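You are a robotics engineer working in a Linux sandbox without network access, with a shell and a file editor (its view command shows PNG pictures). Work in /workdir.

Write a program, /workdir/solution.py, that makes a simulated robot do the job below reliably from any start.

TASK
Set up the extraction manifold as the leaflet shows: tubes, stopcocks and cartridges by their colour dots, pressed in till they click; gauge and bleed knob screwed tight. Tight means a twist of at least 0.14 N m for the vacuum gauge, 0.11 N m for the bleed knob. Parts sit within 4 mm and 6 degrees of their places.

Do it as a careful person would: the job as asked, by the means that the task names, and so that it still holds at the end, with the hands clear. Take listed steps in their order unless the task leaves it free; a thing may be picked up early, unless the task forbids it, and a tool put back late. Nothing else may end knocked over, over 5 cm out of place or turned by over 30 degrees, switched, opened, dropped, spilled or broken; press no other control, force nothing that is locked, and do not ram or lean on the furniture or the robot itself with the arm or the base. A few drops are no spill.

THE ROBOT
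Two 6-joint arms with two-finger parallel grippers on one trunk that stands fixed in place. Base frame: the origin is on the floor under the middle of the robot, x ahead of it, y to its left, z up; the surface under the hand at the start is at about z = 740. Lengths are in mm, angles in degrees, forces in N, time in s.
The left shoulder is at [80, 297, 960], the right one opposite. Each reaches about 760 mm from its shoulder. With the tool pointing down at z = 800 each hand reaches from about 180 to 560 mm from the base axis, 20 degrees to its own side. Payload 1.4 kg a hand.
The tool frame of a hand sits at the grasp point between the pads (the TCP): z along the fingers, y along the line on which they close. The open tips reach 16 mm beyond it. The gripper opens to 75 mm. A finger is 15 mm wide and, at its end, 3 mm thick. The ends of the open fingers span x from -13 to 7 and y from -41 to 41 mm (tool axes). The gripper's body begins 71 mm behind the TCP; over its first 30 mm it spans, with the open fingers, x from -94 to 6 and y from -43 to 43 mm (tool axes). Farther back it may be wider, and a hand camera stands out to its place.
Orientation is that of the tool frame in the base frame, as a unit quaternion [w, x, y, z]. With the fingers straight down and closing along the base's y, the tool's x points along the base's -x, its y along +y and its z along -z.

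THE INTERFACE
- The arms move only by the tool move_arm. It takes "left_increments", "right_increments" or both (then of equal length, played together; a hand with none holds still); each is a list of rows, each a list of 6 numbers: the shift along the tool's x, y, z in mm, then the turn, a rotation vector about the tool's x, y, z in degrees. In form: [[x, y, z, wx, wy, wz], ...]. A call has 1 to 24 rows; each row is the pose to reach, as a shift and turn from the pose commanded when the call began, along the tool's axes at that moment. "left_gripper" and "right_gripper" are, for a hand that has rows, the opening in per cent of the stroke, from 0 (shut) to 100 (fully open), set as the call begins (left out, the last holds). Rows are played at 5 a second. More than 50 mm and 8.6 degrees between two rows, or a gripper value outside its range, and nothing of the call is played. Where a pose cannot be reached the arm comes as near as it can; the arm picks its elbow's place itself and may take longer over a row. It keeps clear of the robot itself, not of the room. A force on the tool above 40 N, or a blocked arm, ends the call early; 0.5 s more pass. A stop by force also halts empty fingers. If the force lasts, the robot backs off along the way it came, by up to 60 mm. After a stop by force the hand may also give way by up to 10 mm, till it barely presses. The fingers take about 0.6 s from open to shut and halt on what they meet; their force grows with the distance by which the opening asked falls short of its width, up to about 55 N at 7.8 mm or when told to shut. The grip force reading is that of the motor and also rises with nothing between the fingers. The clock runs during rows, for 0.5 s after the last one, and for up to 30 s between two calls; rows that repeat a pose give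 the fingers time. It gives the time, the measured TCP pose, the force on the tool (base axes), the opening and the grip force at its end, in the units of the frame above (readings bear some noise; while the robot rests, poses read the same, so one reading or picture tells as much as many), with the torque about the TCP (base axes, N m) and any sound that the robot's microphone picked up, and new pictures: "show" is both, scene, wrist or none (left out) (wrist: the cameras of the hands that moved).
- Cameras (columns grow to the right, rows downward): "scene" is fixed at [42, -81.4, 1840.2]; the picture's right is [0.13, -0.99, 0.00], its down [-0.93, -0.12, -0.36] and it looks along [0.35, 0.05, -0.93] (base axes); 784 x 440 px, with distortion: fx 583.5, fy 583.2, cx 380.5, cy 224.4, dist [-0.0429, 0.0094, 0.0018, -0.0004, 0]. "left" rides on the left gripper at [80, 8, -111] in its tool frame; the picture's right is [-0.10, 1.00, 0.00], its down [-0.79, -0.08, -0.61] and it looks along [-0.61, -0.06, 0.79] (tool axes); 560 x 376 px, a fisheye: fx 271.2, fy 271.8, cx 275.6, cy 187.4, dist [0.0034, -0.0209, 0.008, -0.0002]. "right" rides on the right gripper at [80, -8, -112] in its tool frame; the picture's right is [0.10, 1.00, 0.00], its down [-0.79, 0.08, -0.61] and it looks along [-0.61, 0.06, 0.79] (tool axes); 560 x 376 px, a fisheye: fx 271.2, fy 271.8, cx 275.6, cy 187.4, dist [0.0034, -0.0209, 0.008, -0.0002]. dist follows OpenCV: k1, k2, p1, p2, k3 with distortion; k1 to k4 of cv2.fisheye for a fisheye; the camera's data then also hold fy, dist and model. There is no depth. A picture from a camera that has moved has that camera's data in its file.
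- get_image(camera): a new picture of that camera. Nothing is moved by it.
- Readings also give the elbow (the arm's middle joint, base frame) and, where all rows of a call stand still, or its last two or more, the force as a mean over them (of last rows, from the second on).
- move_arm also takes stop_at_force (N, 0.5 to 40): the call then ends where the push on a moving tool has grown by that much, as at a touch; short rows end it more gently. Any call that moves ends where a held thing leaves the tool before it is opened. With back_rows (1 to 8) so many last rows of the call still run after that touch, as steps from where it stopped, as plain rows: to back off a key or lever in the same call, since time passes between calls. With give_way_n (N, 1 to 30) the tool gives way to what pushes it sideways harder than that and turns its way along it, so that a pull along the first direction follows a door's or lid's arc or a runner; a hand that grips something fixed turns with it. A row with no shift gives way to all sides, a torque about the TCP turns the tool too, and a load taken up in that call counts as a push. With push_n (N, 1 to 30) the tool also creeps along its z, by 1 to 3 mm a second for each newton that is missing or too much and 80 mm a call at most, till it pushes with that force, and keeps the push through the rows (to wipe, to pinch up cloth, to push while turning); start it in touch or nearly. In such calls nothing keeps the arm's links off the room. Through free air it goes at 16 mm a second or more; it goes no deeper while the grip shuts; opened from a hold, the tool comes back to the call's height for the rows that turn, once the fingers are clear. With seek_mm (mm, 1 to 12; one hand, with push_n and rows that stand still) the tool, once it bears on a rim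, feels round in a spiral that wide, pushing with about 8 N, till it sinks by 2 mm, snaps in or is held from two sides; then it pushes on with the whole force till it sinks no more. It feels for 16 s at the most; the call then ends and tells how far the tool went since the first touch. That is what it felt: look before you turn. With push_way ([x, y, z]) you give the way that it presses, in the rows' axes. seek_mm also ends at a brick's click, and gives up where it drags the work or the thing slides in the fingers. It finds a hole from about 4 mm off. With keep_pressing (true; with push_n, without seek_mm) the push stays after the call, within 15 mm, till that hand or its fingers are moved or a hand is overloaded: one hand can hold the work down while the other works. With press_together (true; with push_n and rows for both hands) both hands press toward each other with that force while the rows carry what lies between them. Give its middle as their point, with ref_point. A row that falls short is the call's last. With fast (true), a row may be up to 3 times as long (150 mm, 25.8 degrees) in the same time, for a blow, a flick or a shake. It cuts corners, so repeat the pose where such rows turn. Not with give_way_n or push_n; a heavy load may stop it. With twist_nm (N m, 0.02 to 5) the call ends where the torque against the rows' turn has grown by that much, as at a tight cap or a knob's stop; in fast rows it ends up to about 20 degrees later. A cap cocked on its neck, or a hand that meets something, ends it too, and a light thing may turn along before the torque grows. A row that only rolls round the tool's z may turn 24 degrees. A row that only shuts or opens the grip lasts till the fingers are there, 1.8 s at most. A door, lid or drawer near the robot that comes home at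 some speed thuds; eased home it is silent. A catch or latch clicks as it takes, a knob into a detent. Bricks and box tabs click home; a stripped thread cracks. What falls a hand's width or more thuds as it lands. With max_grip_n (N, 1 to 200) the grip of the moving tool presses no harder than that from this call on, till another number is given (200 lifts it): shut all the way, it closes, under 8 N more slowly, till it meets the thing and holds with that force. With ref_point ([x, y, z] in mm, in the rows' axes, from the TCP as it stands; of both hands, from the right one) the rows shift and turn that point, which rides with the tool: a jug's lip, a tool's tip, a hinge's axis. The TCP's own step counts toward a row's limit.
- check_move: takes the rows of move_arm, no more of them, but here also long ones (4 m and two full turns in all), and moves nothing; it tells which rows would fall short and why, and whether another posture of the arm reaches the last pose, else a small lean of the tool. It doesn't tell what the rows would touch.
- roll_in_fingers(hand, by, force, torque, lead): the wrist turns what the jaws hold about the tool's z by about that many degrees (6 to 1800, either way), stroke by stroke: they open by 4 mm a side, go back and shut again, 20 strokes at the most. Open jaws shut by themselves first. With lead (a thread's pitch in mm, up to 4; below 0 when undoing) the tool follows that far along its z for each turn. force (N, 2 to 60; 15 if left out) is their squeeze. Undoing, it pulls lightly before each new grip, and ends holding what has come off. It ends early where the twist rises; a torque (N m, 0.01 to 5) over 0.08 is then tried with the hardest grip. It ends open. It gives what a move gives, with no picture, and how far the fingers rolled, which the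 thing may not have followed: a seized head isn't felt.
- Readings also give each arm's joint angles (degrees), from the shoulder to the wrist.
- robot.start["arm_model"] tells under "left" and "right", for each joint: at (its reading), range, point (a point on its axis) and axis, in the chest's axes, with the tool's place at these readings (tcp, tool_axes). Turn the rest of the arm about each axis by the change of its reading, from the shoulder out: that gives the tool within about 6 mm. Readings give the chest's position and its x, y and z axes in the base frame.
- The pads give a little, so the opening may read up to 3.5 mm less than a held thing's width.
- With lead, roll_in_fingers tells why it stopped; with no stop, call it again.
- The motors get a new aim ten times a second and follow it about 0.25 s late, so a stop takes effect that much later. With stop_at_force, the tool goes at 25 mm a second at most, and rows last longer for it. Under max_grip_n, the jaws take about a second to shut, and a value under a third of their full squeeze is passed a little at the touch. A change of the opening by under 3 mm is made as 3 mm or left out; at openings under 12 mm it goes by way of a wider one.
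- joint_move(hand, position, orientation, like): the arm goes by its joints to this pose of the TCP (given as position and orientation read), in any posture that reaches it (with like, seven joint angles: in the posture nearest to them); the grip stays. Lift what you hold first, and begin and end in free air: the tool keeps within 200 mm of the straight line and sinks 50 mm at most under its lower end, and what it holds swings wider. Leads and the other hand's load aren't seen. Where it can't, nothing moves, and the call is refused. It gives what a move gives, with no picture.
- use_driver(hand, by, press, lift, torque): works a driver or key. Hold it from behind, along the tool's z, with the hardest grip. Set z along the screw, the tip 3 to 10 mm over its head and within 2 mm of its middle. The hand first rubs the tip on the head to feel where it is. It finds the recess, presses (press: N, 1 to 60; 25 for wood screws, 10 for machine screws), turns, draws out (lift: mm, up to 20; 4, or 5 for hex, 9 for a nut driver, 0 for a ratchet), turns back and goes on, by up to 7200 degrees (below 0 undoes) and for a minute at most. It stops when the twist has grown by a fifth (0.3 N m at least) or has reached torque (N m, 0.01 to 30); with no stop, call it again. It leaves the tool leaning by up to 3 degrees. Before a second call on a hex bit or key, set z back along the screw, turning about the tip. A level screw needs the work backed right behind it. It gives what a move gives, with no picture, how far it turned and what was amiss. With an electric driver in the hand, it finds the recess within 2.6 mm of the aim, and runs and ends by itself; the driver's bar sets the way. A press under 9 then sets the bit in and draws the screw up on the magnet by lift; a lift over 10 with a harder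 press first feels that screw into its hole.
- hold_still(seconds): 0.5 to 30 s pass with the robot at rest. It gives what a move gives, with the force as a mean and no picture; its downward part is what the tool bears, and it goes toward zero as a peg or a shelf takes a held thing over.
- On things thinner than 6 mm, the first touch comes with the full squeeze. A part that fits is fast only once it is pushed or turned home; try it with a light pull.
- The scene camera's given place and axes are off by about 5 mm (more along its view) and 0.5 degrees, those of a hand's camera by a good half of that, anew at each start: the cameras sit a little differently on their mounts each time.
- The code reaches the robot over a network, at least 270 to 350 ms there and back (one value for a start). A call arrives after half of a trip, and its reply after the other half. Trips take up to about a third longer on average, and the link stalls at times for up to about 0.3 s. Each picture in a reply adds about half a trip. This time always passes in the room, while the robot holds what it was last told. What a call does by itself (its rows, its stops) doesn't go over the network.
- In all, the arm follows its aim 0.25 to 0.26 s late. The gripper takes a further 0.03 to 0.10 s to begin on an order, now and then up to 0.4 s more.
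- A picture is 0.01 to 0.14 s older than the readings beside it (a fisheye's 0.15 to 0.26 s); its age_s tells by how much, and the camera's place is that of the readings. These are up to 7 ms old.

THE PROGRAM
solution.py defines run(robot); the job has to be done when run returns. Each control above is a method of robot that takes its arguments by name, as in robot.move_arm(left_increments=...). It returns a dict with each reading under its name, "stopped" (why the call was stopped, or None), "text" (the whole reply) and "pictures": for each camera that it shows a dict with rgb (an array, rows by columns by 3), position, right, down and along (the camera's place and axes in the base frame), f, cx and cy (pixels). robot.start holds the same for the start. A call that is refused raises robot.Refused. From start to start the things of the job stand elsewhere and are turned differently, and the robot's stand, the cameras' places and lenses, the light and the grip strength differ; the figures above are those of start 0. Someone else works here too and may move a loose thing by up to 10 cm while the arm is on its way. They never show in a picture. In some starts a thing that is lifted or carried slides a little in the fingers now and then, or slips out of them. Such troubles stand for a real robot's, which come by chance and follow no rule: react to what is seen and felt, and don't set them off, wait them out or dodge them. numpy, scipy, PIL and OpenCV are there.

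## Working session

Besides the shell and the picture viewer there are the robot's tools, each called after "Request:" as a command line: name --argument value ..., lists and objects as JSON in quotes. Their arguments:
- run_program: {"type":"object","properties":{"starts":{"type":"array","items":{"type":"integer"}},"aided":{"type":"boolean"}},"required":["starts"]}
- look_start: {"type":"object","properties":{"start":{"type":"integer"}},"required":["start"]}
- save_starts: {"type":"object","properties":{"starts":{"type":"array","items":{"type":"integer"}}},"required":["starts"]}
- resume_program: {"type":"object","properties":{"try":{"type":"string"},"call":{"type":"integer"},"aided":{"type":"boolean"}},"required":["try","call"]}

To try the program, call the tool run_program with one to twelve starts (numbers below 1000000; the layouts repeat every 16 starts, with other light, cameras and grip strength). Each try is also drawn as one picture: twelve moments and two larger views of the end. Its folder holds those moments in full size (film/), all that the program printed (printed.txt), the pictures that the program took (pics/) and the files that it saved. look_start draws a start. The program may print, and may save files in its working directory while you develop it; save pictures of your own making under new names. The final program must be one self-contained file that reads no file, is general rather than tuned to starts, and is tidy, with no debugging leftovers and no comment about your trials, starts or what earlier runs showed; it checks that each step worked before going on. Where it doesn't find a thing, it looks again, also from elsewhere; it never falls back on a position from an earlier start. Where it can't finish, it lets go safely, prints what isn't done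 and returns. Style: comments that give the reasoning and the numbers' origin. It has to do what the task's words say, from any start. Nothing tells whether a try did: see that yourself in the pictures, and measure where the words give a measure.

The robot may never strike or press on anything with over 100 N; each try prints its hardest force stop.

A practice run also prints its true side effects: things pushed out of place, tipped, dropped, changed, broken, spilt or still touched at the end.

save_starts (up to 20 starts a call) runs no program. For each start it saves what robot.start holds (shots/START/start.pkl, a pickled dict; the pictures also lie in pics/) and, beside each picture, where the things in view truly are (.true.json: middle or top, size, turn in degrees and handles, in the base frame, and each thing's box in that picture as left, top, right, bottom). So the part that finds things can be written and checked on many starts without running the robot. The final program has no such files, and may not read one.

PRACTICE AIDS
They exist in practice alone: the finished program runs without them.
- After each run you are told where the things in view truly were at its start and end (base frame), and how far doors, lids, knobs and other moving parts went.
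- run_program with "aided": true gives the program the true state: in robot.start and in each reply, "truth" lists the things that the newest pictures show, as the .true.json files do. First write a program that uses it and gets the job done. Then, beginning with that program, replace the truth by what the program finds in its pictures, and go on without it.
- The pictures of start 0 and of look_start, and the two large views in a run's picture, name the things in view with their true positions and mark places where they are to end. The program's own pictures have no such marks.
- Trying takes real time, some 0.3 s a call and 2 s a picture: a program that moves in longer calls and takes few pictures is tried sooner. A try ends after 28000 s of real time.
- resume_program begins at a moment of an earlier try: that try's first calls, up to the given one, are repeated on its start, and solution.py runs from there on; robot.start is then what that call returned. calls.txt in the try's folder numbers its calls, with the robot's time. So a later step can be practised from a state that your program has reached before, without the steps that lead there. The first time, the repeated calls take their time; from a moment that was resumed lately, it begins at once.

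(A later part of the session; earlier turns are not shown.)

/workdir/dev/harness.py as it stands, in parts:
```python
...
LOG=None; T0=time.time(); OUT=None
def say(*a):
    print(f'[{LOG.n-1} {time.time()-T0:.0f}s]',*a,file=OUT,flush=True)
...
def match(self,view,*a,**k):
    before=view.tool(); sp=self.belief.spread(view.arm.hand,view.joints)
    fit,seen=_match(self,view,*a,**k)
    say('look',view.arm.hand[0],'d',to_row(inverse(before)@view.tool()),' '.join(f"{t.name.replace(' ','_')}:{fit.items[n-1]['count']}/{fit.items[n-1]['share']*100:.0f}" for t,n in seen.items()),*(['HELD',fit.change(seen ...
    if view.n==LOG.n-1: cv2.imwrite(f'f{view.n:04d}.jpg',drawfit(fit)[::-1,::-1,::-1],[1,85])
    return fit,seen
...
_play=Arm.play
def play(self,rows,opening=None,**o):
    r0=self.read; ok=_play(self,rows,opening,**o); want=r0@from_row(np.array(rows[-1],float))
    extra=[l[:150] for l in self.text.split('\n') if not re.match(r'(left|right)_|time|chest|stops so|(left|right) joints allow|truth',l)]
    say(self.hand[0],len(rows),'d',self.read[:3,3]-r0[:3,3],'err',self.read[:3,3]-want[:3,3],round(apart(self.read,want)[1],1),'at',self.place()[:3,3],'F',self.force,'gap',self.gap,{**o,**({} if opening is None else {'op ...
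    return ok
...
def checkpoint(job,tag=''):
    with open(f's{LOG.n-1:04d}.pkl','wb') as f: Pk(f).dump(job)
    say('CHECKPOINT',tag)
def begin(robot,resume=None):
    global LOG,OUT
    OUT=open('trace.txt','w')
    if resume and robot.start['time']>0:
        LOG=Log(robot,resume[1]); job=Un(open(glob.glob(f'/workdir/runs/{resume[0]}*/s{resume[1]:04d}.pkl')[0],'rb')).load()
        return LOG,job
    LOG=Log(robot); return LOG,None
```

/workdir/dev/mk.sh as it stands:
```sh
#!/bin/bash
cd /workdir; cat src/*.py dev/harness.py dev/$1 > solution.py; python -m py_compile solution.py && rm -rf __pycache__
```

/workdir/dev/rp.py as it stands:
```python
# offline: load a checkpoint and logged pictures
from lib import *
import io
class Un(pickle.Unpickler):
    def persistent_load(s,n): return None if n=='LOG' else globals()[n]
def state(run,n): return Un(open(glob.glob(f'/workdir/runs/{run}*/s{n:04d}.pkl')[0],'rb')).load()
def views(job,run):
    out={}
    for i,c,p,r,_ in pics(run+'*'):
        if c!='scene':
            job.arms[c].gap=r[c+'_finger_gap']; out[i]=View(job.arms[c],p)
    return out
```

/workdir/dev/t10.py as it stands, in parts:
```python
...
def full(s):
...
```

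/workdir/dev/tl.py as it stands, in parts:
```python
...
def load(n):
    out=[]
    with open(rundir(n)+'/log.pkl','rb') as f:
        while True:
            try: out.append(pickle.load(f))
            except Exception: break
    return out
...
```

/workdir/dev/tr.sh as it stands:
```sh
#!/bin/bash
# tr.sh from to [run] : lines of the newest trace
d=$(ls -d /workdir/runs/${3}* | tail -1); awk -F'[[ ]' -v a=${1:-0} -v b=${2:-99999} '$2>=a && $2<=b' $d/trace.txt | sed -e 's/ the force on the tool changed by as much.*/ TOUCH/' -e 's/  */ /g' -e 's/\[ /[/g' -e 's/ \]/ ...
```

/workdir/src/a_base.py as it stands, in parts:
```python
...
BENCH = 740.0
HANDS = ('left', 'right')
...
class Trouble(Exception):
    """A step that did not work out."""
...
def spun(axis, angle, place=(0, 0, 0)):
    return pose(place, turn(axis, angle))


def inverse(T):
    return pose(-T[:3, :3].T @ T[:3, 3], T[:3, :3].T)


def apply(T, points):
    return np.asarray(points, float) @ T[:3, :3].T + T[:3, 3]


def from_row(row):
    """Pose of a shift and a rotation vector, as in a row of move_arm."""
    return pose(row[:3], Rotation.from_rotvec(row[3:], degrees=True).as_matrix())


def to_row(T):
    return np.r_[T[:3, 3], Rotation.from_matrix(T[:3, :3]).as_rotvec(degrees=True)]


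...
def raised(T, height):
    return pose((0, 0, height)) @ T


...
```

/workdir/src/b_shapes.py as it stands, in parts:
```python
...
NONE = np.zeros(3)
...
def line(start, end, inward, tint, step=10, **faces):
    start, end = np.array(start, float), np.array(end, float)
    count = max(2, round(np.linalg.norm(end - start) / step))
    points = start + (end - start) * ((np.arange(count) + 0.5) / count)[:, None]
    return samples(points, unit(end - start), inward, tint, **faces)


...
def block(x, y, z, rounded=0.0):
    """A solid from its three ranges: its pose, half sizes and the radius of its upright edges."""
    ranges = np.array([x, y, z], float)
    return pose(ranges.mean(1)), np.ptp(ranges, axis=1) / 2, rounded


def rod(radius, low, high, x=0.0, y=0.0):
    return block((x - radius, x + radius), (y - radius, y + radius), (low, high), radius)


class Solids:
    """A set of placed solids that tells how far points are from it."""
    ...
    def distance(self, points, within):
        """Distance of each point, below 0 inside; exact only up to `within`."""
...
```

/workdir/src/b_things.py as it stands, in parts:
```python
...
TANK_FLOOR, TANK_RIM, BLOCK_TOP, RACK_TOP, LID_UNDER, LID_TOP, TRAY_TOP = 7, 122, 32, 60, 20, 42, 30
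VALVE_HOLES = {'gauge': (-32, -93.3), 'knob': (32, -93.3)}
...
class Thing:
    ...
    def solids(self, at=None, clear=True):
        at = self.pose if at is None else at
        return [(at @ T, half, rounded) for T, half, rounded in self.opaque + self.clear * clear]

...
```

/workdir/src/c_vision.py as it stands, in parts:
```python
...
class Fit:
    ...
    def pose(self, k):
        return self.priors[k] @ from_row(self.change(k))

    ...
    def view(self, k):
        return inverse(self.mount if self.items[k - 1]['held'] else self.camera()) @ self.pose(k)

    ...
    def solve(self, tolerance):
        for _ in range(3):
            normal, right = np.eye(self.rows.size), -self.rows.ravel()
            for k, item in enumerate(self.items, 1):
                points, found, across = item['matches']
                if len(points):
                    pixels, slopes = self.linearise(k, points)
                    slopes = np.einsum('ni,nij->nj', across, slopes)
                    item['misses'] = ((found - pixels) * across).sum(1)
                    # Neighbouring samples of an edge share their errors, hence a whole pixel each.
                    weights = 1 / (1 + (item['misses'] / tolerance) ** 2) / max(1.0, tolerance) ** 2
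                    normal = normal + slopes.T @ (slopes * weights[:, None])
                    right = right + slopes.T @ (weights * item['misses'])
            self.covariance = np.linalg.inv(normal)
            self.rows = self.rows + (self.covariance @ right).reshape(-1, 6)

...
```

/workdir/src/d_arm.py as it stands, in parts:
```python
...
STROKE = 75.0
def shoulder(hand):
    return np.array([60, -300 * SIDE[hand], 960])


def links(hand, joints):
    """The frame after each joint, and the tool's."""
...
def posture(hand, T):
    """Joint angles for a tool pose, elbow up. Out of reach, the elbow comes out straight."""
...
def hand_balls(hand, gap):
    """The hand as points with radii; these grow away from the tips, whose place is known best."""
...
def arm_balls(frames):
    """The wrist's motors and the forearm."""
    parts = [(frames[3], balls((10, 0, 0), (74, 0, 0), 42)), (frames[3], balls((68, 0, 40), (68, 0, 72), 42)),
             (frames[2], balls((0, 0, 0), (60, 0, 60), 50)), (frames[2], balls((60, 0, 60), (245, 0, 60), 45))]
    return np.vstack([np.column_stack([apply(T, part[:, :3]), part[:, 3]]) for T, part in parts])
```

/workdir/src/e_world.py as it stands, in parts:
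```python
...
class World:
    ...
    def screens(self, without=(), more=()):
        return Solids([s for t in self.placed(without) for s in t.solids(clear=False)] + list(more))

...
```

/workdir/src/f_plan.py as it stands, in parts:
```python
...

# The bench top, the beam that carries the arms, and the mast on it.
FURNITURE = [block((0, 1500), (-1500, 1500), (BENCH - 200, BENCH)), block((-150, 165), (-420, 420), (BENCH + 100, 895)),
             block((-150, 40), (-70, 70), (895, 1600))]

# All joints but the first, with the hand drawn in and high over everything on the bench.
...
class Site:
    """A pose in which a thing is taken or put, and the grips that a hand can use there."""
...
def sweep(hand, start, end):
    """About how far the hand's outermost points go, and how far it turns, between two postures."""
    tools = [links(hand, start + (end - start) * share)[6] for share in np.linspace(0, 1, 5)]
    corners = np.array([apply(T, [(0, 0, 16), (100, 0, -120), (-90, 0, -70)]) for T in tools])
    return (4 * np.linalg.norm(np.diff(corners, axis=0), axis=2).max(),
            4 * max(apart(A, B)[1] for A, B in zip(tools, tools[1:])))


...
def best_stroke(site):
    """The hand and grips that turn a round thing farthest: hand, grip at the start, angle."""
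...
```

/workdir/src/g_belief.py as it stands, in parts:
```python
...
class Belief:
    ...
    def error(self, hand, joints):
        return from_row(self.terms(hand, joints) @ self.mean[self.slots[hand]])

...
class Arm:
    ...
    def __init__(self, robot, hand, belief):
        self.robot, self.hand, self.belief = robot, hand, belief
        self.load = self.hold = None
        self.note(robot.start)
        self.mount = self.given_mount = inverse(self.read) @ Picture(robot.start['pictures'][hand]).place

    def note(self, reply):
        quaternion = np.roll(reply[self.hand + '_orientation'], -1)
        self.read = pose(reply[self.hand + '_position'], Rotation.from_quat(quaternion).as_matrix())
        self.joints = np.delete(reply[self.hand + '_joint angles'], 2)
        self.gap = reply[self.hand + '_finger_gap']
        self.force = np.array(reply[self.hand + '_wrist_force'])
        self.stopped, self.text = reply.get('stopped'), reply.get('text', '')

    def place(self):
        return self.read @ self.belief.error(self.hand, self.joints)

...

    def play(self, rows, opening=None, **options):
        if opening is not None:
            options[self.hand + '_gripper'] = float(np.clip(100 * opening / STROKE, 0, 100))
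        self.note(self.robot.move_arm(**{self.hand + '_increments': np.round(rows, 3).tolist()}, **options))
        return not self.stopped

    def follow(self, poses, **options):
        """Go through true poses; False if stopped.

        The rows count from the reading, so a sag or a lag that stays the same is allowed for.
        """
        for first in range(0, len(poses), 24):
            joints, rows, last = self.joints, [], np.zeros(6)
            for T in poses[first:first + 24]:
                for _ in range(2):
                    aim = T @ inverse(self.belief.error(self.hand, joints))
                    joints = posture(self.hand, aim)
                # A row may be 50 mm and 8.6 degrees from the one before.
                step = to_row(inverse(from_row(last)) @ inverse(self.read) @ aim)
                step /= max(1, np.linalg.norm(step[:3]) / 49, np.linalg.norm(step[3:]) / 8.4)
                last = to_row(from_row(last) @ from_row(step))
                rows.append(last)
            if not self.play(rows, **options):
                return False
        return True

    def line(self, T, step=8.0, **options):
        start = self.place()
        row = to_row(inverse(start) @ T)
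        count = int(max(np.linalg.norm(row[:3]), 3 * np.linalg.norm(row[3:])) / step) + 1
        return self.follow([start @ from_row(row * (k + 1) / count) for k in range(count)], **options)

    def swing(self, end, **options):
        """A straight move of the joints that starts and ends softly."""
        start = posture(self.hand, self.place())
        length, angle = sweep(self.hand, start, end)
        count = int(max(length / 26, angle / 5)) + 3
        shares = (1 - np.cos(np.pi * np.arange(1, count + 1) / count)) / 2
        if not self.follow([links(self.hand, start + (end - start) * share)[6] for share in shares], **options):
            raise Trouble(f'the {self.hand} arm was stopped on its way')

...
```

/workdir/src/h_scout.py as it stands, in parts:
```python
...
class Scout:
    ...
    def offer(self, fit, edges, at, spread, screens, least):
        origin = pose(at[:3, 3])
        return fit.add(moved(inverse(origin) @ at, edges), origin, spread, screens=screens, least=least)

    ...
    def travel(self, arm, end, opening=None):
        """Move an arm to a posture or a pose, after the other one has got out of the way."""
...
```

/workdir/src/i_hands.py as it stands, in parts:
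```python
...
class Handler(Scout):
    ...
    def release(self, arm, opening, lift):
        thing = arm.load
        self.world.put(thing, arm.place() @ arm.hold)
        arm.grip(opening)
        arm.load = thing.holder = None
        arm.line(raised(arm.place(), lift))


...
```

View /workdir/start0/pics/000_scene.png

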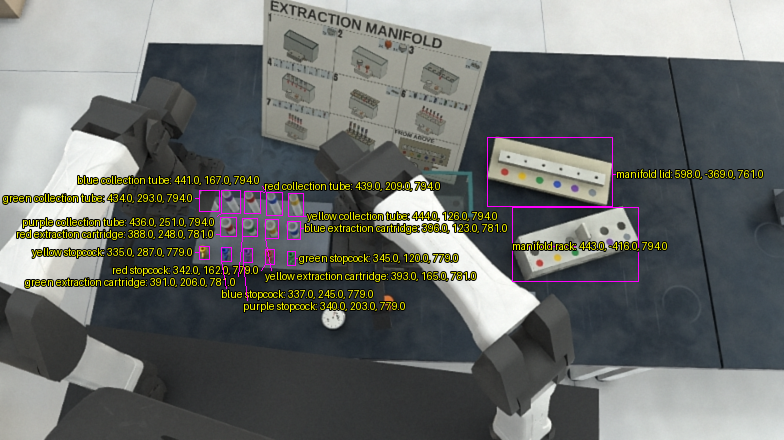

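```bash
cd /workdir/dev && cat lib.py t14.py t15.py; python - <<'E'
import pickle
b=pickle.load(open('/workdir/runs/013_start1/body.pkl','rb'))
import collections,re
print(b[0][2][:900]); print(b[5][2][:900])
c=collections.Counter(re.sub(r'[\d.]+','#',l)[:200] for x in b for l in x[2].split('\n'))
for k,v in c.most_common(12): print(v,k)
E
```

```text
import glob
for f in sorted(glob.glob('/workdir/src/*.py')): exec(compile(open(f).read(),f,'exec'))
import tl, pickle
from tl import load, pics, montage, survey, truth0, rundir
def tcp(r,hand): return pose(r[hand+'_position'],Rotation.from_quat(np.roll(r[hand+'_orientation'],-1)).as_matrix())
def drawfit(fit,sc=2,im=None):
    p=fit.picture
    if im is None:
        im=p.rgb.copy(); im[p.hidden>0]=im[p.hidden>0]*.6+np.array([60,0,0])
        im=cv2.resize(im,None,fx=sc,fy=sc,interpolation=cv2.INTER_CUBIC)
    for k,it in enumerate(fit.items,1):
        e=fit.visible(k)
        for u in p.project(apply(fit.view(k),e[:,POINT])): cv2.circle(im,tuple(np.round(((u+.5)*sc-.5)*4).astype(int)),4,(255,0,255),-1,cv2.LINE_AA,2)
    return im
from lib import *
import re,collections
D=pickle.load(open('/workdir/runs/013_start1/body.pkl','rb')); rows=[]
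print(collections.Counter(re.sub(r'[\d.]+','',t.split('(')[-1].split(';')[0]) for _,_,t in D))
for h,Ts,t in D:
    m=re.search(r'\(row (\d+): the arm would meet the robot.s body',t)
    if m and int(m[1])>2: T=Ts[int(m[1])-2]; hit=1
    elif 'every' in t: T=Ts[-1]; hit=0
    else: continue
    q=posture(h,T); F=links(h,q); cam=apply(T,(84,-8*SIDE[h],-117)); rows.append((hit,SIDE[h],T,q,F,cam))
pickle.dump(rows,open('bodyrows.pkl','wb'))
import matplotlib; matplotlib.use('Agg'); import matplotlib.pyplot as P
f,A=P.subplots(2,3,figsize=(16,9))
for j,(nm,g) in enumerate((('cam',lambda r:r[5]),('wrist',lambda r:r[4][4][:3,3]),('j4',lambda r:r[4][3][:3,3]))):
    for hit,c in((1,'r'),(0,'g')):
        p=np.array([g(r)*(1,r[1],1) for r in rows if r[0]==hit]); A[0,j].plot(p[:,0],p[:,2],c+'.'); A[1,j].plot(p[:,0],p[:,1],c+'.')
    A[0,j].set_title(nm); A[0,j].grid(); A[1,j].grid()
P.tight_layout(); P.savefig('/workdir/v/a.png',dpi=80)
from lib import *
from scipy.optimize import least_squares
R=pickle.load(open('bodyrows.pkl','rb'))
hit=np.array([r[0] for r in R])==1
def parts(r):
    h='left' if r[1]<0 else 'right'; hb=hand_balls(h,75); hb=np.column_stack([apply(r[4][6],hb[:,:3]),hb[:,3]]); ab=arm_balls(r[4])
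    n=(hb[:,3]<=4).sum()
    return [hb[:n:3],hb[hb[:,3]==38],hb[hb[:,3]==26],ab[ab[:,3]==42],ab[ab[:,3]>42]]
PP=[parts(r) for r in R]
def cl(x):
    S=Solids([block((-150,x[0]),(-x[1],x[1]),(x[2],x[3]))])
    return np.array([[(S.distance(p[:,:3],300)-p[:,3]).min() for p in ps] for ps in PP])-x[4:9]
def res(x):
    c=cl(x).min(1)-1.5; return np.r_[np.where(hit,c,np.minimum(c,0)),(x[4:9]-5)/10]
x0=np.array([165,420,820,895,5,5,5,5,5.]); print(np.percentile(cl(np.r_[165,420,840,895,0,0,0,0,0]).min(1)[hit],[0,10,50,90,100]))
s=least_squares(res,x0,loss='soft_l1',f_scale=3,diff_step=1e-3,max_nfev=25); print(s.x); C=cl(s.x); c=C.min(1)
print(np.percentile(c[hit],[0,5,25,50,75,95,100]),np.percentile(c[~hit],[0,5,25]),np.bincount(C.argmin(1)[hit]))
for i in np.argsort(-c*hit)[:8]: print(round(c[i]),C[i].argmin(),R[i][1],R[i][3],R[i][5],R[i][4][4][:3,3])
left hand would fall short: row 13, 14, 15, 16, 17, 18, 19, 20, 21, 22, 23 (row 13: the arm would meet the robot's body; short by 3.0 mm and 0.0 degrees; no clear posture reaches the last pose from here)
left hand would fall short: row 15, 16, 17, 18, 19, 20, 21, 22, 23 (row 15: the arm would meet the robot's body; short by 4.0 mm and 0.0 degrees; no clear posture reaches the last pose from here; it does with the tool turned by [-6.0, 10.0, -9.0] degrees about the base axes)
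123 every row is in reach
15 right hand would fall short: row #, #, #, #, #, #, #, #, #, #, #, #, #, #, #, # (row #: the arm would meet the robot's body; short by # mm and # degrees; no clear posture reaches the last pose from he
14 right hand would fall short: row #, #, #, #, #, #, #, #, #, #, #, #, #, #, # (row #: the arm would meet the robot's body; short by # mm and # degrees; no clear posture reaches the last pose from here)
12 right hand would fall short: row #, #, #, #, #, #, #, #, #, #, #, #, # (row #: the arm would meet the robot's body; short by # mm and # degrees; no clear posture reaches the last pose from here)
11 right hand would fall short: row #, #, #, #, #, #, #, #, #, #, #, #, # (row #: the arm would meet the robot's body; short by # mm and # degrees; no clear posture reaches the last pose from here; it do
10 right hand would fall short: row #, #, #, #, #, #, #, #, #, #, #, #, #, # (row #: the arm would meet the robot's body; short by # mm and # degrees; no clear posture reaches the last pose from here)
9 right hand would fall short: row #, #, #, #, #, #, #, #, #, #, #, #, #, #, #, #, # (row #: the arm would meet the robot's body; short by # mm and # degrees; no clear posture reaches the last pose from
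8 right hand would fall short: row #, #, #, #, # (row #: the arm would meet the robot's body; short by # mm and # degrees; no clear posture reaches the last pose from here; it does with the tool turned 
8 right hand would fall short: row #, #, #, #, #, #, #, #, #, # (row #: the arm would meet the robot's body; short by # mm and # degrees; no clear posture reaches the last pose from here)
7 right hand would fall short: row #, #, #, #, #, #, #, #, #, #, #, # (row #: the arm would meet the robot's body; short by # mm and # degrees; no clear posture reaches the last pose from here)
6 right hand would fall short: row #, #, #, #, #, #, #, #, #, #, #, # (row #: the arm would meet the robot's body; short by # mm and # degrees; no clear posture reaches the last pose from here; it does 
5 left hand would fall short: row #, #, #, #, #, #, #, #, #, #, #, # (row #: the arm would meet the robot's body; short by # mm and # degrees; no clear posture reaches the last pose from here)
```

```bash
cd /workdir/dev && cat > t16.py <<'E'
from lib import *
R=pickle.load(open('bodyrows.pkl','rb'))
im=np.full((760,1400,3),255,np.uint8)
def px(p,o): return (int(o+(p[0]-50)*1.6),int(740-(p[2]-720)*1.7))
for o in (0,480,960):
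    for x in range(50,330,50): cv2.line(im,px((x,0,720),o),px((x,0,1150),o),(220,220,220)); cv2.putText(im,str(x),px((x,0,712),o),0,.4,(0,0,0))
    for z in range(750,1150,50): cv2.line(im,px((50,0,z),o),px((330,0,z),o),(220,220,220)); cv2.putText(im,str(z),px((50,0,z),o),0,.4,(0,0,0))
for hit,side,T,q,F,cam in R:
    pts=[cam,apply(T,(-44,0,-166)),F[3][:3,3]]
    for o,p in zip((0,480,960),pts):
        near=np.hypot(p[0]-60,p[1]+300*side)<150
        if p[0]<330: cv2.circle(im,px(p,o),3,((255,0,255) if near else (0,0,255)) if hit else (0,160,0),-1)
cv2.imwrite('/workdir/v/a.png',im)
E
python t16.py
```

```text
(no output)
```

View /workdir/v/a.png

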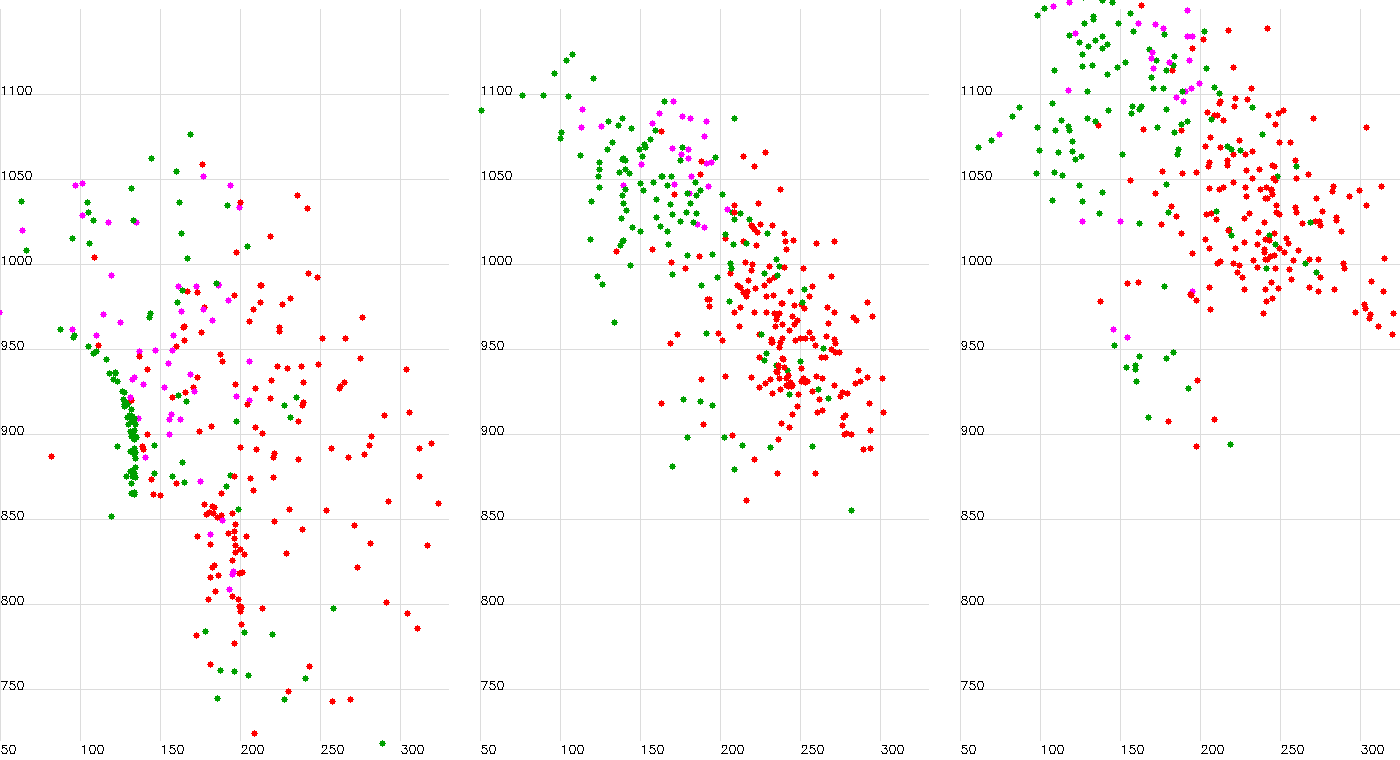

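```bash
cd /workdir/dev && cat > t15.py <<'E'
from lib import *
from scipy.optimize import least_squares
R=pickle.load(open('bodyrows.pkl','rb'))
hit=np.array([r[0] for r in R])==1
def parts(r):
    h='left' if r[1]<0 else 'right'; hb=hand_balls(h,75); hb=np.column_stack([apply(r[4][6],hb[:,:3]),hb[:,3]]); ab=arm_balls(r[4])
    n=(hb[:,3]<=4).sum()
    return [hb[:n:3],hb[hb[:,3]==38],hb[hb[:,3]==26],ab[ab[:,3]==42]]
PP=[parts(r) for r in R]
def cl(x):
    S=[Solids([block((-150,x[0]),(-x[1],x[1]),(600,x[2]))]),Solids([rod(x[3],700,x[4],60,y) for y in(-300,300)])]
    return np.array([[(s.distance(p[:,:3],300)-p[:,3]).min() for s in S for p in ps] for ps in PP])
def res(x):
    c=cl(x).min(1)-1.5; return np.where(hit,c,np.minimum(c,0))
x0=np.array([168,420,835,55,1000.])
s=least_squares(res,x0,loss='cauchy',f_scale=4,diff_step=1e-3,max_nfev=25); print(s.x); C=cl(s.x); c=C.min(1)
print(np.percentile(c[hit],[0,5,25,50,75,95,100]),np.percentile(c[~hit],[0,5,25]),np.bincount(C.argmin(1)[hit]))
np.set_printoptions(precision=0,suppress=True,linewidth=200)
for k in range(8):
    m=hit&(C.argmin(1)==k)
    if m.any(): print(k,m.sum(),np.percentile(c[m],[0,10,50,90,100]))
for i in np.argsort(-c*hit)[:25]: print(round(c[i]),C[i].argmin(),R[i][1],R[i][3],R[i][5],R[i][2][:3,3])
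print('free'); 
for i in np.argsort(np.where(hit,99,c))[:8]: print(round(c[i]),C[i].argmin(),R[i][1],R[i][3],R[i][5],R[i][2][:3,3])
E
python t15.py
```

```text
[171.61 421.84 847.22  62.67 998.03]
[-24.92 -13.24  -3.48   1.74   4.13   8.78  22.35] [-19.37 -11.46   4.21] [121   1  45   1  24   0  10]
0 121 [-16.  -7.   2.   7.  10.]
1 1 [-1. -1. -1. -1. -1.]
2 45 [-25. -16.  -4.   2.   4.]
3 1 [12. 12. 12. 12. 12.]
4 24 [-10.  -4.   4.  10.  11.]
6 10 [-11. -10.   1.   9.  22.]
22 6 -1.0 [-47. -11. 135.  71.  89.   5.] [  97.  335. 1046.] [135. 369. 911.]
12 3 -1.0 [ 58.  47. 136. -80. 144.  10.] [269.  21. 744.] [395.   5. 812.]
11 4 1.0 [ 15. -28. 146.  63. 119.  90.] [ 165. -181.  955.] [ 205. -304.  893.]
11 4 1.0 [ 23. -34. 150.  53. 107.  58.] [  95. -193.  962.] [ 195. -258.  881.]
10 0 1.0 [ 51.  29. 111.  40.  73.  92.] [176.  57. 960.] [215.  33. 823.]
10 0 -1.0 [ 73.  26. 106.  67. 105. -38.] [ 219.  104. 1016.] [200.  80. 875.]
10 4 1.0 [ 36. -33. 146.  59.  77. -57.] [ 186. -329.  988.] [ 170. -219.  896.]
10 4 1.0 [ 41. -26. 147.  57.  86. -65.] [ 213. -320.  987.] [ 180. -232.  877.]
9 0 1.0 [ 70.  42.  78.  35.  84. -12.] [219.  47. 921.] [225. 173. 852.]
9 0 1.0 [-32.  -3. 150.  39.  62.  75.] [ 248. -263.  992.] [ 250. -283.  849.]
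9 0 1.0 [52. 45. 93. 60. 78. 32.] [173. -40. 933.] [205. -21. 794.]
9 0 1.0 [ 51.  17. 124.   8.  42. -52.] [293. -66. 860.] [220.  59. 861.]
8 0 1.0 [ 51.  36. 101.  67.  91.  -1.] [ 208. -137.  973.] [ 220. -108.  832.]
8 0 1.0 [62. 46. 85. 53. 86. 48.] [132.  38. 920.] [200.  65. 795.]
8 4 1.0 [-15. -28. 149.  60.  80. -94.] [ 178. -451.  974.] [ 190. -348.  874.]
8 4 1.0 [ 14. -35. 153.  54. 123.  76.] [ 139. -203.  929.] [ 205. -321.  879.]
8 0 1.0 [ 68.  60.  59.  56.  87. -33.] [281.  42. 893.] [255. 136. 786.]
7 0 1.0 [ 61.  35. 101.  39.  80. -62.] [319. -51. 894.] [255.  32. 795.]
7 0 1.0 [ 42.   3. 139.  36.  76. -84.] [ 306. -231.  913.] [ 235. -146.  820.]
7 0 1.0 [ 23.  11. 142.  36.  84.  35.] [ 133. -190.  932.] [ 195. -195.  802.]
7 6 1.0 [ -9. -32. 151.  28. 104.  20.] [ 155. -291.  942.] [ 275. -359.  897.]
7 0 1.0 [59. 40. 92. 54. 84. 41.] [142.  -2. 938.] [200.  24. 808.]
7 4 1.0 [  9. -17. 138.  70.  83.  33.] [ 102. -224. 1047.] [ 155. -240.  914.]
7 0 1.0 [ 42.  27. 113.  63.  90.  -0.] [ 197. -187.  981.] [ 215. -159.  841.]
6 4 1.0 [  9. -23. 142.  64.  86.  55.] [ 118. -185. 1024.] [ 175. -233.  901.]
free
-19 2 -1.0 [ 63.  25. 156. -66.  96.   3.] [178.  86. 784.] [250. -36. 810.]
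-18 6 -1.0 [ 14. -69. 165.  32.  57. -23.] [131. 305. 906.] [210. 186. 916.]
-16 2 1.0 [ 38.  30. 171. -77.  95.   3.] [ 182. -212.  764.] [ 300. -129.  770.]
-16 6 -1.0 [  9. -53. 165.  22.  74. -15.] [131. 315. 901.] [250. 235. 885.]
-15 6 1.0 [ 13. -35. 171.   2.  86.  -4.] [ 134. -298.  864.] [ 265. -245.  836.]
-12 2 1.0 [ 76.  57.  86.   9. 164.  61.] [186. 149. 745.] [320. 144. 798.]
-12 0 -1.0 [  6.  -1. 160.  14.  86. -27.] [132. 356. 878.] [210. 294. 773.]
-10 2 1.0 [ 72.  41. 123. -42. 144.  27.] [188.  54. 761.] [320.  92. 804.]
```

```bash
cd /workdir/dev && W=520 ./tr.sh 73 96 012; W=300 ./tr.sh 56 73 011
```

```text
[74 119s] r 3 d [-0. -1.6 -0.4] err [-0. -1.6 -0.4] 0.3 at [313.3 -65.6 799.3] F [1.2 0.2 -0.7] gap 53.8 {open: 54.0}
[75 120s] r 4 d [0.3 -0.3 29.7] err [0.3 0.3 -0.2] 0.2 at [313.7 -65.3 829.] F [0. 0.6 -1.2] gap 53.8 
[75 121s] right (50, 29, 4) 150 100
[76 125s] r 22 d [-0.4 -2. 66.1] err [-0. -0. 0.1] 0.4 at [311.4 -66.3 898.3] F [0.7 0.6 0.] gap 53.8 
[77 127s] r 5 d [1. 0.3 -68.5] err [0.7 0. 1.2] 0.2 at [312.1 -66.3 829.5] F [0.4 0. 1.3] gap 50.9 {open: 52.0}
[78 128s] look r d [-0.8 -1.3 -1.3 -0.5 -0. -0.6] tank:36/88 leaflet:40/98
[79 129s] r 5 d [-2.7 2.2 -21.9] err [-0.8 0.8 -0.8] 0.2 at [310.5 -65.3 809.4] F [0.5 0.5 1.4] gap 50.9 
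[80 130s] r 3 d [1. -1.1 -12.] err [0.2 -0.4 -0.8] 0.3 at [311.5 -66.4 797.4] F [-0.4 0.4 0.4] gap 50.9 {stop_at_force: 10}
[80 130s] CHECKPOINT 
[81 131s] look r d [0.2 -0.4 0.5 0. 0.1 -0.] tank:45/90 leaflet:40/100
[82 134s] r 3 d [-0.7 0.5 -0.7] err [-0.7 0.5 -0.7] 0.4 at [311.6 -66. 796.7] F [-1.4 -2.4 3.4] gap 41.0 {max_grip_n: 12, open: 0.0}
[82 134s] grip 11.8 [-0.05, -0.05, -0.02]
[83 138s] r 10 d [-1.8 1. 2.3] err [-1.1 -1. -1.9] 12.0 at [308.6 -65.1 796.8] F [0.7 0.7 -1.4] gap 41.0 {twist_nm: 0.15} right hand out of reach, approached as far as the arm can: row 9 (row 9: the arm would meet the robots body; short by 0.0 mm and 6.0 degrees)
[83 138s] torque [-15. -6. 1.] [0.5 -1.5 -1.4 -0.2 -0.2 -37.8]
[84 140s] r 10 d [0. 0. 0.] err [-1.6 -1.7 -1.6] 61.3 at [308.6 -65.1 796.8] F [0.2 0.5 -0.9] gap 41.0 {twist_nm: 0.15} right hand out of reach, approached as far as the arm can: row 1 (row 1: the arm would meet the robots body; short by 1.0 mm and 8.0 degrees)
[84 140s] torque [-16. -7. 2.] [0.5 -1.5 -1.4 -0.2 -0.3 -37.7]
[85 141s] look r d [-0.8 -0.6 0.6 -0.6 -0.4 -0.3] tray:221/65 tank:51/82 leaflet:33/73
[86 143s] r 3 d [0.6 0.5 0.6] err [0.6 0.5 0.6] 0.7 at [310.3 -65. 797.9] F [0.2 0.1 -1.4] gap 52.0 {open: 52.0}
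[87 145s] r 6 d [2.8 -0.6 0.6] err [1.9 1. 2.1] 0.9 at [313.2 -64.9 800.3] F [-0.8 -0.3 0.9] gap 52.0 
[87 145s] CHECKPOINT 
[88 146s] look r d [0. -0.2 -0. 0. 0.1 -0.] tank:47/90 leaflet:39/98
[89 148s] r 3 d [-1.8 0.4 -0.5] err [-1.8 0.4 -0.5] 0.4 at [311.8 -64.6 800.3] F [-0.4 -1.2 0.5] gap 41.6 {max_grip_n: 12, open: 0.0}
[89 148s] grip 8.1 [-0.01, 0.0, 0.06]
[90 152s] r 10 d [0.2 0.7 -0.1] err [1.6 -0.1 -0.1] 12.0 at [311.5 -64.1 798.5] F [-2.8 -1.9 3.6] gap 41.6 {twist_nm: 0.15} right hand out of reach, approached as far as the arm can: row 9 (row 9: the arm would meet the robots body; short by 1.0 mm and 7.0 degrees)
[90 152s] torque [0. -4. 4.] [-0.2 1.7 0.3 0.2 0.1 -37.9]
[91 154s] r 10 d [0. 0. 0.] err [-0.1 0.1 -0.2] 60.8 at [311.5 -64.1 798.5] F [-2.9 -1. 3.3] gap 41.6 {twist_nm: 0.15} right hand out of reach, approached as far as the arm can: row 1 (row 1: the arm would meet the robots body; short by 1.0 mm and 8.0 degrees)
[91 154s] torque [-4. -5. -3.] [-0.2 1.7 0.3 0.2 0.1 -37.9]
[92 155s] look r d [-0.4 -0.3 0.2 -0.1 -0.2 -0.1] tray:217/63 tank:49/78 leaflet:35/81
[93 157s] r 3 d [-0.3 0.4 0.] err [-0.3 0.4 0.] 0.2 at [311.9 -63.9 798.9] F [-0.4 -0.4 -0.1] gap 51.5 {open: 52.0}
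[94 159s] r 6 d [-1.2 -3.7 -2.7] err [-0.7 -1.3 -0.5] 0.6 at [310.6 -67.2 797.7] F [-0.7 0.6 0.8] gap 51.5 
[94 159s] CHECKPOINT 
[95 160s] look r d [0.1 -0.7 0. 0.1 0.1 0.] tank:44/88 leaflet:39/100
[96 162s] r 3 d [-1.4 0.2 -0.7] err [-1.4 0.2 -0.7] 0.2 at [310.1 -67.7 797.3] F [0.2 -1.7 0.6] gap 41.0 {max_grip_n: 12, open: 0.0}
[96 162s] grip 8.5 [0.0, 0.0, 0.01]
[56 138s] look l d [-1.4 -0.4 0.2 0.1 -0.1 -0.1] tray:246/89 leaflet:27/79
[56 138s] scan purple cartridge 56 43/96@371,363^0 6/46@329,462^0 6/46@321,459^0
[56 138s] found purple cartridge in 56 44 0.96 [370.2 362.6 747.3] [-0.4 0.9 0.] 114.7
[56 138s] look l d [-0.1 0. 0. 0. -0. 0.] tray:245/89 leaflet:27/79 purple_cartridge:44/96
[56 138s] CHECKPOINT 
[56 138s] tank (array([408.3, -89.4, 740.7]), array([-0., 0., 1.]), np.float64(-86.0))
[56 138s] rack (array([407. , -276. , 740.8]), array([-0., 0., 1.]), np.float64(4.4))
[56 138s] lid (array([567.7, -378.6, 739.2]), array([0., -0., 1.]), np.float64(-171.5))
[56 138s] leaflet (array([586.4, -92.9, 739.7]), array([0., -0., 1.]), np.float64(-85.5))
[56 138s] tray (array([328.2, 185.6, 739.8]), array([-0., -0., 1.]), np.float64(-95.2))
[56 138s] stand (array([241.8, -286.3, 739.9]), array([-0., 0., 1.]), np.float64(-86.0))
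[56 138s] gauge (array([370.1, -475.4, 740.1]), array([-0., 0., 1.]), np.float64(-6.4))
[56 138s] knob (array([349.6, -396.5, 740.]), array([-0., 0., 1.]), np.float64(1.3))
[56 138s] plug (array([270.9, 85.3, 761.7]), array([-0., -0., 1.]), np.float64(-95.2))
[56 138s] red tube (array([378. , 202.1, 743.8]), array([-0., -0., 1.]), np.float64(-95.2))
[56 138s] yellow tube (array([370.3, 118.5, 743.7]), array([-0., -0., 1.]), np.float64(-95.2))
[56 138s] green tube (array([385.6, 285.8, 743.9]), array([-0., -0., 1.]), np.float64(-95.2))
[56 138s] blue tube (array([374.1, 160.3, 743.8]), array([-0., -0., 1.]), np.float64(-95.2))
[56 138s] purple tube (array([381.8, 243.9, 743.9]), array([-0., -0., 1.]), np.float64(-95.2))
[56 138s] red cartridge (array([334. , 248.3, 743.9]), array([-0., -0., 1.]), np.float64(-95.2))
[56 138s] yellow cartridge (array([326.3, 164.6, 743.8]), array([-0., -0., 1.]), np.float64(-95.2))
[56 138s] green cartridge (array([330.2, 206.5, 743.8]), array([-0., -0., 1.]), np.float64(-95.2))
[56 138s] blue cartridge (array([322.5, 122.8, 743.7]), array([-0., -0., 1.]), np.float64(-95.2))
[56 138s] purple cartridge (array([370.2, 362.6, 747.3]), array([-0.4, 0.9, 0.]), np.float64(114.7))
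[56 138s] red stopcock (array([278.5, 169. , 761.7]), array([-0., -0., 1.]), np.float64(-95.2))
[56 138s] yellow stopcock (array([290. , 294.4, 761.9]), array([-0., -0., 1.]), np.float64(-95.2))
[56 138s] green stopcock (array([274.7, 127.1, 761.7]), array([-0., -0., 1.]), np.float64(-95.2))
[56 138s] blue stopcock (array([286.1, 252.6, 761.8]), array([-0., -0., 1.]), np.float64(-95.2))
[56 138s] purple stopcock (array([282.3, 210.8, 761.8]), array([-0., -0., 1.]), np.float64(-95.2))
[56 139s] 6.015685304819291 right (-15, 29, 4) 124.00471391652279
[57 142s] l 12 d [-52.9 171.6 119.9] err [0.2 -0.5 -0.9] 0.2 at [276.2 556.9 975.8] F [0.1 -0.2 -0.6] gap 75.1 
[58 145s] r 14 d [95.6 77.1 -170.3] err [-0.8 -0.2 1.3] 0.3 at [370.2 -476.1 804.2] F [-1.1 1.4 0.4] gap 56.0 {open: 56.0}
[59 146s] look r d [-3.4 -1.7 -0.7 0.2 -0.5 0.] lid:160/95 rack:80/84 leaflet:15/65 gauge:26/60
[60 147s] r 4 d [-1.7 4.7 -15.8] err [0.7 0.8 0.4] 0.3 at [371. -474.5 788.4] F [1.3 -0.8 0.9] gap 56.0 
[61 149s] r 4 d [-1.5 -0.9 -16.3] err [-0.9 -0.1 -0.9] 0.1 at [369.6 -475.5 772.1] F [-1.3 -0.1 0.3] gap 56.0 {stop_at_force: 10}
[62 150s] r 3 d [-0.3 -0.4 -0.1] err [-0.3 -0.4 -0.1] 0.1 at [369.3 -475.9 772.] F [1.3 -1.1 2.] gap 40.9 {open: 0.0}
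[63 152s] r 4 d [0.5 -0.5 27.6] err [0.5 -0.4 -2.4] 0.3 at [369.8 -476.3 799.6] F [1.7 -0.6 -1.4] gap 40.9 
[64 157s] r 7 d [22.2 -12.3 111.6] err [2.4 -0.9 1.1] 0.3 at [391.7 -487.9 911.5] F [-1.7 1. -0.6] gap 40.9 
[65 164s] r 24 d [-34.9 371.2 27.5] err [-3.1 0.9 0.8] 0.7 at [353. -112.6 937.3] F [1.3 0.2 -0.1] gap 40.9 
[66 167s] r 8 d [-39.6 50.6 2.1] err [0.2 0.8 -0.4] 0.2 at [312.9 -62.6 939.2] F [1. 1.2 -0.7] gap 40.9 
[67 170s] r 7 d [-0.7 -0.4 -117.6] err [-0.5 -1.2 2.1] 0.3 at [312.3 -64.5 821.7] F [-0.2 -0.2 -0.4] gap 40.9 
[68 171s] look r d [0.1 0.2 3.5 -0.3 -0.2 0.1] tank:92/100 tray:202/67 stand:37/92 gauge:15/75 HELD [-0.5 0.1 0.4 0.1 1.1 -0.]
[68 171s] CHECKPOINT 
[69 173s] r 2 d [1.8 -0.1 -6.] err [1.1 -1.4 -0.7] 0.7 at [314.1 -65. 812.5] F [0.1 0. -0.6] gap 40.9 
[70 174s] r 2 d [-0.6 2.6 -4.3] err [0.5 1.1 0.] 0.3 at [313.5 -62.5 808.2] F [-0.6 0.2 -0.6] gap 40.9 
[70 174s] [0.4 -1.2 3. -0.1 -0.3 -0.1]
[71 176s] look r d [0.4 0. 0.2 -0. 0. -0.] tank:86/98 tray:175/64 stand:35/97 gauge:15/75 HELD [-0.3 0.2 0.4 0.1 0.2 -0.]
[72 180s] r 15 d [-1.2 -1.7 -9.1] err [-0.6 -0.5 5.7] 0.1 at [312.6 -64.1 799.3] F [-1.7 0.6 0.9] gap 40.9 {stop_at_force: 6} stopped in row 11 (right hand): TOUCH
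[72 180s] [0.2 0.7 -6.2 -0. -0. -0.1]
[73 181s] look r d [0.8 -0.5 0. -0.1 0. 0.1] tank:81/98 tray:154/63 stand:34/97 gauge:19/90 HELD [-0.5 0.1 0.4 0. 0.3 -0.]
[73 181s] CHECKPOINT 
```

```bash
cd /workdir && python - <<'E'
import re
def sub(f,a,b,n=1):
    s=open(f).read(); assert s.count(a)>=1,(f,a); open(f,'w').write(s.replace(a,b,n))
sub('src/f_plan.py','''# The bench top, the beam that carries the arms, and the mast on it.
FURNITURE = [block((0, 1500), (-1500, 1500), (BENCH - 200, BENCH)), block((-150, 165), (-420, 420), (BENCH + 100, 895)),
             block((-150, 40), (-70, 70), (895, 1600))]
''','''# The bench top, and the robot's plate, mast and arm columns out to where check_move refuses a pose.
FURNITURE = [block((0, 1500), (-1500, 1500), (BENCH - 200, BENCH)), block((-150, 179), (-428, 428), (790, 855)),
             block((-150, 40), (-70, 70), (855, 1600))] + [rod(71, 855, 1010, *shoulder(hand)[:2]) for hand in HANDS]
''')
sub('src/c_vision.py','''                    normal = normal + slopes.T @ (slopes * weights[:, None])
                    right = right + slopes.T @ (weights * item['misses'])
''','''                    # Glare makes a whole thing look about 0.4 px larger or smaller; that is solved for too.
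                    swell, total = weights @ slopes, weights.sum() + 1 / 0.4 ** 2
                    normal = normal + slopes.T @ (slopes * weights[:, None]) - np.outer(swell, swell) / total
                    right = right + slopes.T @ (weights * item['misses']) - swell * (weights @ item['misses']) / total
''')
sub('src/g_belief.py','''        self.note(robot.start)
''','''        self.note(robot.start)
        self.aim = self.read
''')
sub('src/g_belief.py','''        self.stopped, self.text = reply.get('stopped'), reply.get('text', '')
''','''        self.torque = np.array(reply[self.hand + '_ft_torque'])
        self.stopped, self.text = reply.get('stopped'), reply.get('text', '')
''')
s=open('src/g_belief.py').read()
i=s.index('    def play(self')
s=s[:i]+'''    def play(self, rows, opening=None, **options):
        """One call of move_arm; False if it was stopped. `aim` keeps count of the commanded pose."""
        if opening is not None:
            options[self.hand + '_gripper'] = float(np.clip(100 * opening / STROKE, 0, 100))
        self.note(self.robot.move_arm(**{self.hand + '_increments': np.round(rows, 3).tolist()}, **options))
        short = 'out of reach' in self.text
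        self.aim = self.read if self.stopped or short or 'push_n' in options else self.aim @ from_row(rows[-1])
        if short:
            raise Trouble(f'the {self.hand} arm falls short')
        return not self.stopped

    def follow(self, poses, trust=1.0, **options):
        """Go through true poses; False if stopped.

        Friction leaves the hand about 1 mm behind its aim. Going on the same way the lag stays, so
        the rows count from the reading (trust 1); going to and fro they count from the aim (0).
        """
        self.aim = self.aim @ from_row(trust * to_row(inverse(self.aim) @ self.read))
        for first in range(0, len(poses), 24):
            joints, rows, last = self.joints, [], np.zeros(6)
            for T in poses[first:first + 24]:
                for _ in range(2):
                    aim = T @ inverse(self.belief.error(self.hand, joints))
                    joints = posture(self.hand, aim)
                # A row may be 50 mm and 8.6 degrees from the one before.
                step = to_row(inverse(from_row(last)) @ inverse(self.aim) @ aim)
                step /= max(1, np.linalg.norm(step[:3]) / 49, np.linalg.norm(step[3:]) / 8.4)
                last = to_row(from_row(last) @ from_row(step))
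                rows.append(last)
            if not self.play(rows, **options):
                return False
        return True

    def line(self, T, step=8.0, **options):
        start = self.place()
        row = to_row(inverse(start) @ T)
        count = int(max(np.linalg.norm(row[:3]), 3 * np.linalg.norm(row[3:])) / step) + 1
        return self.follow([start @ from_row(row * (k + 1) / count) for k in range(count)], **options)

    def settle(self, T, point=NONE, within=0.4):
        """Repeat a move until a point of the tool is over its place; each repeat adds the miss."""
        for _ in range(4):
            if np.linalg.norm((apply(T, point) - apply(self.place(), point))[:2]) > within:
                self.line(T)

    def swing(self, end, **options):
        """A straight move of the joints that starts and ends softly."""
        start = posture(self.hand, self.place())
        length, angle = sweep(self.hand, start, end)
        count = int(max(length / 26, angle / 5)) + 3
        shares = (1 - np.cos(np.pi * np.arange(1, count + 1) / count)) / 2
        if not self.follow([links(self.hand, start + (end - start) * share)[6] for share in shares], 0.4, **options):
            raise Trouble(f'the {self.hand} arm was stopped on its way')

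    def grip(self, opening, **options):
        self.play(np.zeros((1, 6)), opening, **options)
'''
open('src/g_belief.py','w').write(s)
sub('dev/harness.py','''        return LOG,job
''','''        for a in job.arms.values():
            if not hasattr(a,'aim'): a.aim=a.read
        return LOG,job
''')
sub('dev/harness.py',"want=r0@from_row(np.array(rows[-1],float))","want=a0@from_row(np.array(rows[-1],float))")
sub('dev/harness.py',"r0=self.read; ok=","r0=self.read; a0=self.aim; ok=")
sub('dev/harness.py',"'F',self.force,","'F',self.force,'T',np.round(self.torque*100).astype(int),")
E
cat > dev/x5.py <<'E'
def run(robot):
    robot,job=begin(robot,('011',73)); w=job.world; t=w.gauge; arm=job.arms['right']
    try:
        job.release(arm,54,30)
        t.pose=w.tank.pose@pose((*VALVE_HOLES[t.kind],BLOCK_TOP-4)); t.seat=w.tank
        site=Site(w,t,t.pose,30,4); h,g,ang=best_stroke(site); arm=job.arms[h]; say(h,g.key,g.azimuth,ang)
        job.travel(arm,raised(t.pose@g.frame,30),52); job.match(arm.view())
        arm.line(raised(t.pose@g.frame,12),5); arm.line(t.pose@g.frame,4,stop_at_force=10); checkpoint(job)
        for k in range(int(1900/ang)):
            if k%3==0:
                fit,seen=job.match(arm.view()); checkpoint(job)
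                n=job.offer(fit,t.edges,t.pose,(.3,.3,3,.2,.2,.1),w.screens([t],t.solids()),.4)
                if n: say('depth',(inverse(fit.pose(seen[w.tank]))@fit.pose(n))[2,3]-BLOCK_TOP,fit.last['count'])
            arm.grip(0,max_grip_n=12)
            ok=arm.follow([t.pose@spun(2,-a)@g.frame for a in np.arange(5,ang+1,5)],0,twist_nm=0.2)
            now=to_row(inverse(t.pose)@arm.place()@inverse(g.frame))[5]; say('turned',now)
            if not ok: break
            arm.grip(52)
            arm.follow([t.pose@spun(2,a)@g.frame for a in np.linspace(now,0,int(-now/7)+2)[1:]],0)
        job.match(arm.view()); checkpoint(job)
    except Exception: traceback.print_exc(file=sys.stdout)
E
dev/mk.sh x5.py; cd dev; python - <<'E'
from rp import *
job=state('011',73); w=job.world; t=w.gauge; t.holder=None
t.pose=w.tank.pose@pose((*VALVE_HOLES[t.kind],BLOCK_TOP-4))
h,g,a=best_stroke(Site(w,t,t.pose,30,4)); print(h,g.key,g.azimuth,a)
E
```

```text
right (60, 29, 4) 160 30
```

Request:
resume_program --try "011_start1" --call 73

```text
start 1: the program ran to its end; ended at 401 s after 126 calls; force stops 0; side effects: none; picture: runs/014_start1/film.png
truly, at the start (base frame, mm): manifold rack middle [404.0, -276.0, 794.0], turned 4.0 degrees; manifold lid middle [564.0, -378.0, 761.0], turned -172.0 degrees; red collection tube middle [377.0, 203.0, 794.0], turned -95.0 degrees; yellow collection tube middle [369.0, 119.0, 794.0], turned -95.0 degrees; green collection tube middle [385.0, 286.0, 794.0], turned -95.0 degrees; blue collection tube middle [373.0, 161.0, 794.0], turned -95.0 degrees; purple collection tube middle [381.0, 245.0, 794.0], turned -95.0 degrees; red stopcock middle [275.0, 170.0, 779.0], turned -95.0 degrees; red extraction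 cartridge middle [334.0, 249.0, 781.0], turned -95.0 degrees; yellow stopcock middle [287.0, 296.0, 779.0], turned -95.0 degrees; yellow extraction cartridge middle [326.0, 166.0, 781.0], turned -95.0 degrees; green stopcock middle [271.0, 129.0, 779.0], turned -95.0 degrees; green extraction cartridge middle [330.0, 207.0, 781.0], turned -95.0 degrees; blue stopcock middle [283.0, 254.0, 779.0], turned -95.0 degrees; blue extraction cartridge middle [322.0, 124.0, 781.0], turned -95.0 degrees; purple stopcock middle [279.0, 212.0, 779.0], turned -95.0 degrees
truly, at the end (base frame, mm): manifold rack middle [404.0, -276.0, 794.0], turned 4.0 degrees; manifold lid middle [564.0, -378.0, 761.0], turned -172.0 degrees; red collection tube middle [377.0, 203.0, 794.0], turned -95.0 degrees; yellow collection tube middle [369.0, 119.0, 794.0], turned -95.0 degrees; green collection tube middle [385.0, 286.0, 794.0], turned -95.0 degrees; blue collection tube middle [373.0, 161.0, 794.0], turned -95.0 degrees; purple collection tube middle [381.0, 245.0, 794.0], turned -95.0 degrees; red stopcock middle [275.0, 170.0, 779.0], turned -95.0 degrees; red extraction cartridge middle [334.0, 249.0, 781.0], turned -95.0 degrees; yellow stopcock middle [287.0, 296.0, 779.0], turned -95.0 degrees; yellow extraction cartridge middle [326.0, 166.0, 781.0], turned -95.0 degrees; green stopcock middle [271.0, 129.0, 779.0], turned -95.0 degrees; green extraction cartridge middle [330.0, 207.0, 781.0], turned -95.0 degrees; blue stopcock middle [283.0, 254.0, 779.0], turned -95.0 degrees; blue extraction cartridge middle [322.0, 124.0, 781.0], turned -95.0 degrees; purple stopcock middle [279.0, 212.0, 779.0], turned -95.0 degrees
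Traceback (most recent call last):
  File "solution.py", line 1590, in run
    if n: say('depth',(inverse(fit.pose(seen[w.tank]))@fit.pose(n))[2,3]-BLOCK_TOP,fit.last['count'])
                                        ~~~~^^^^^^^^
KeyError: <<run_path>.Thing object at 0x7fa8529ad160>
```

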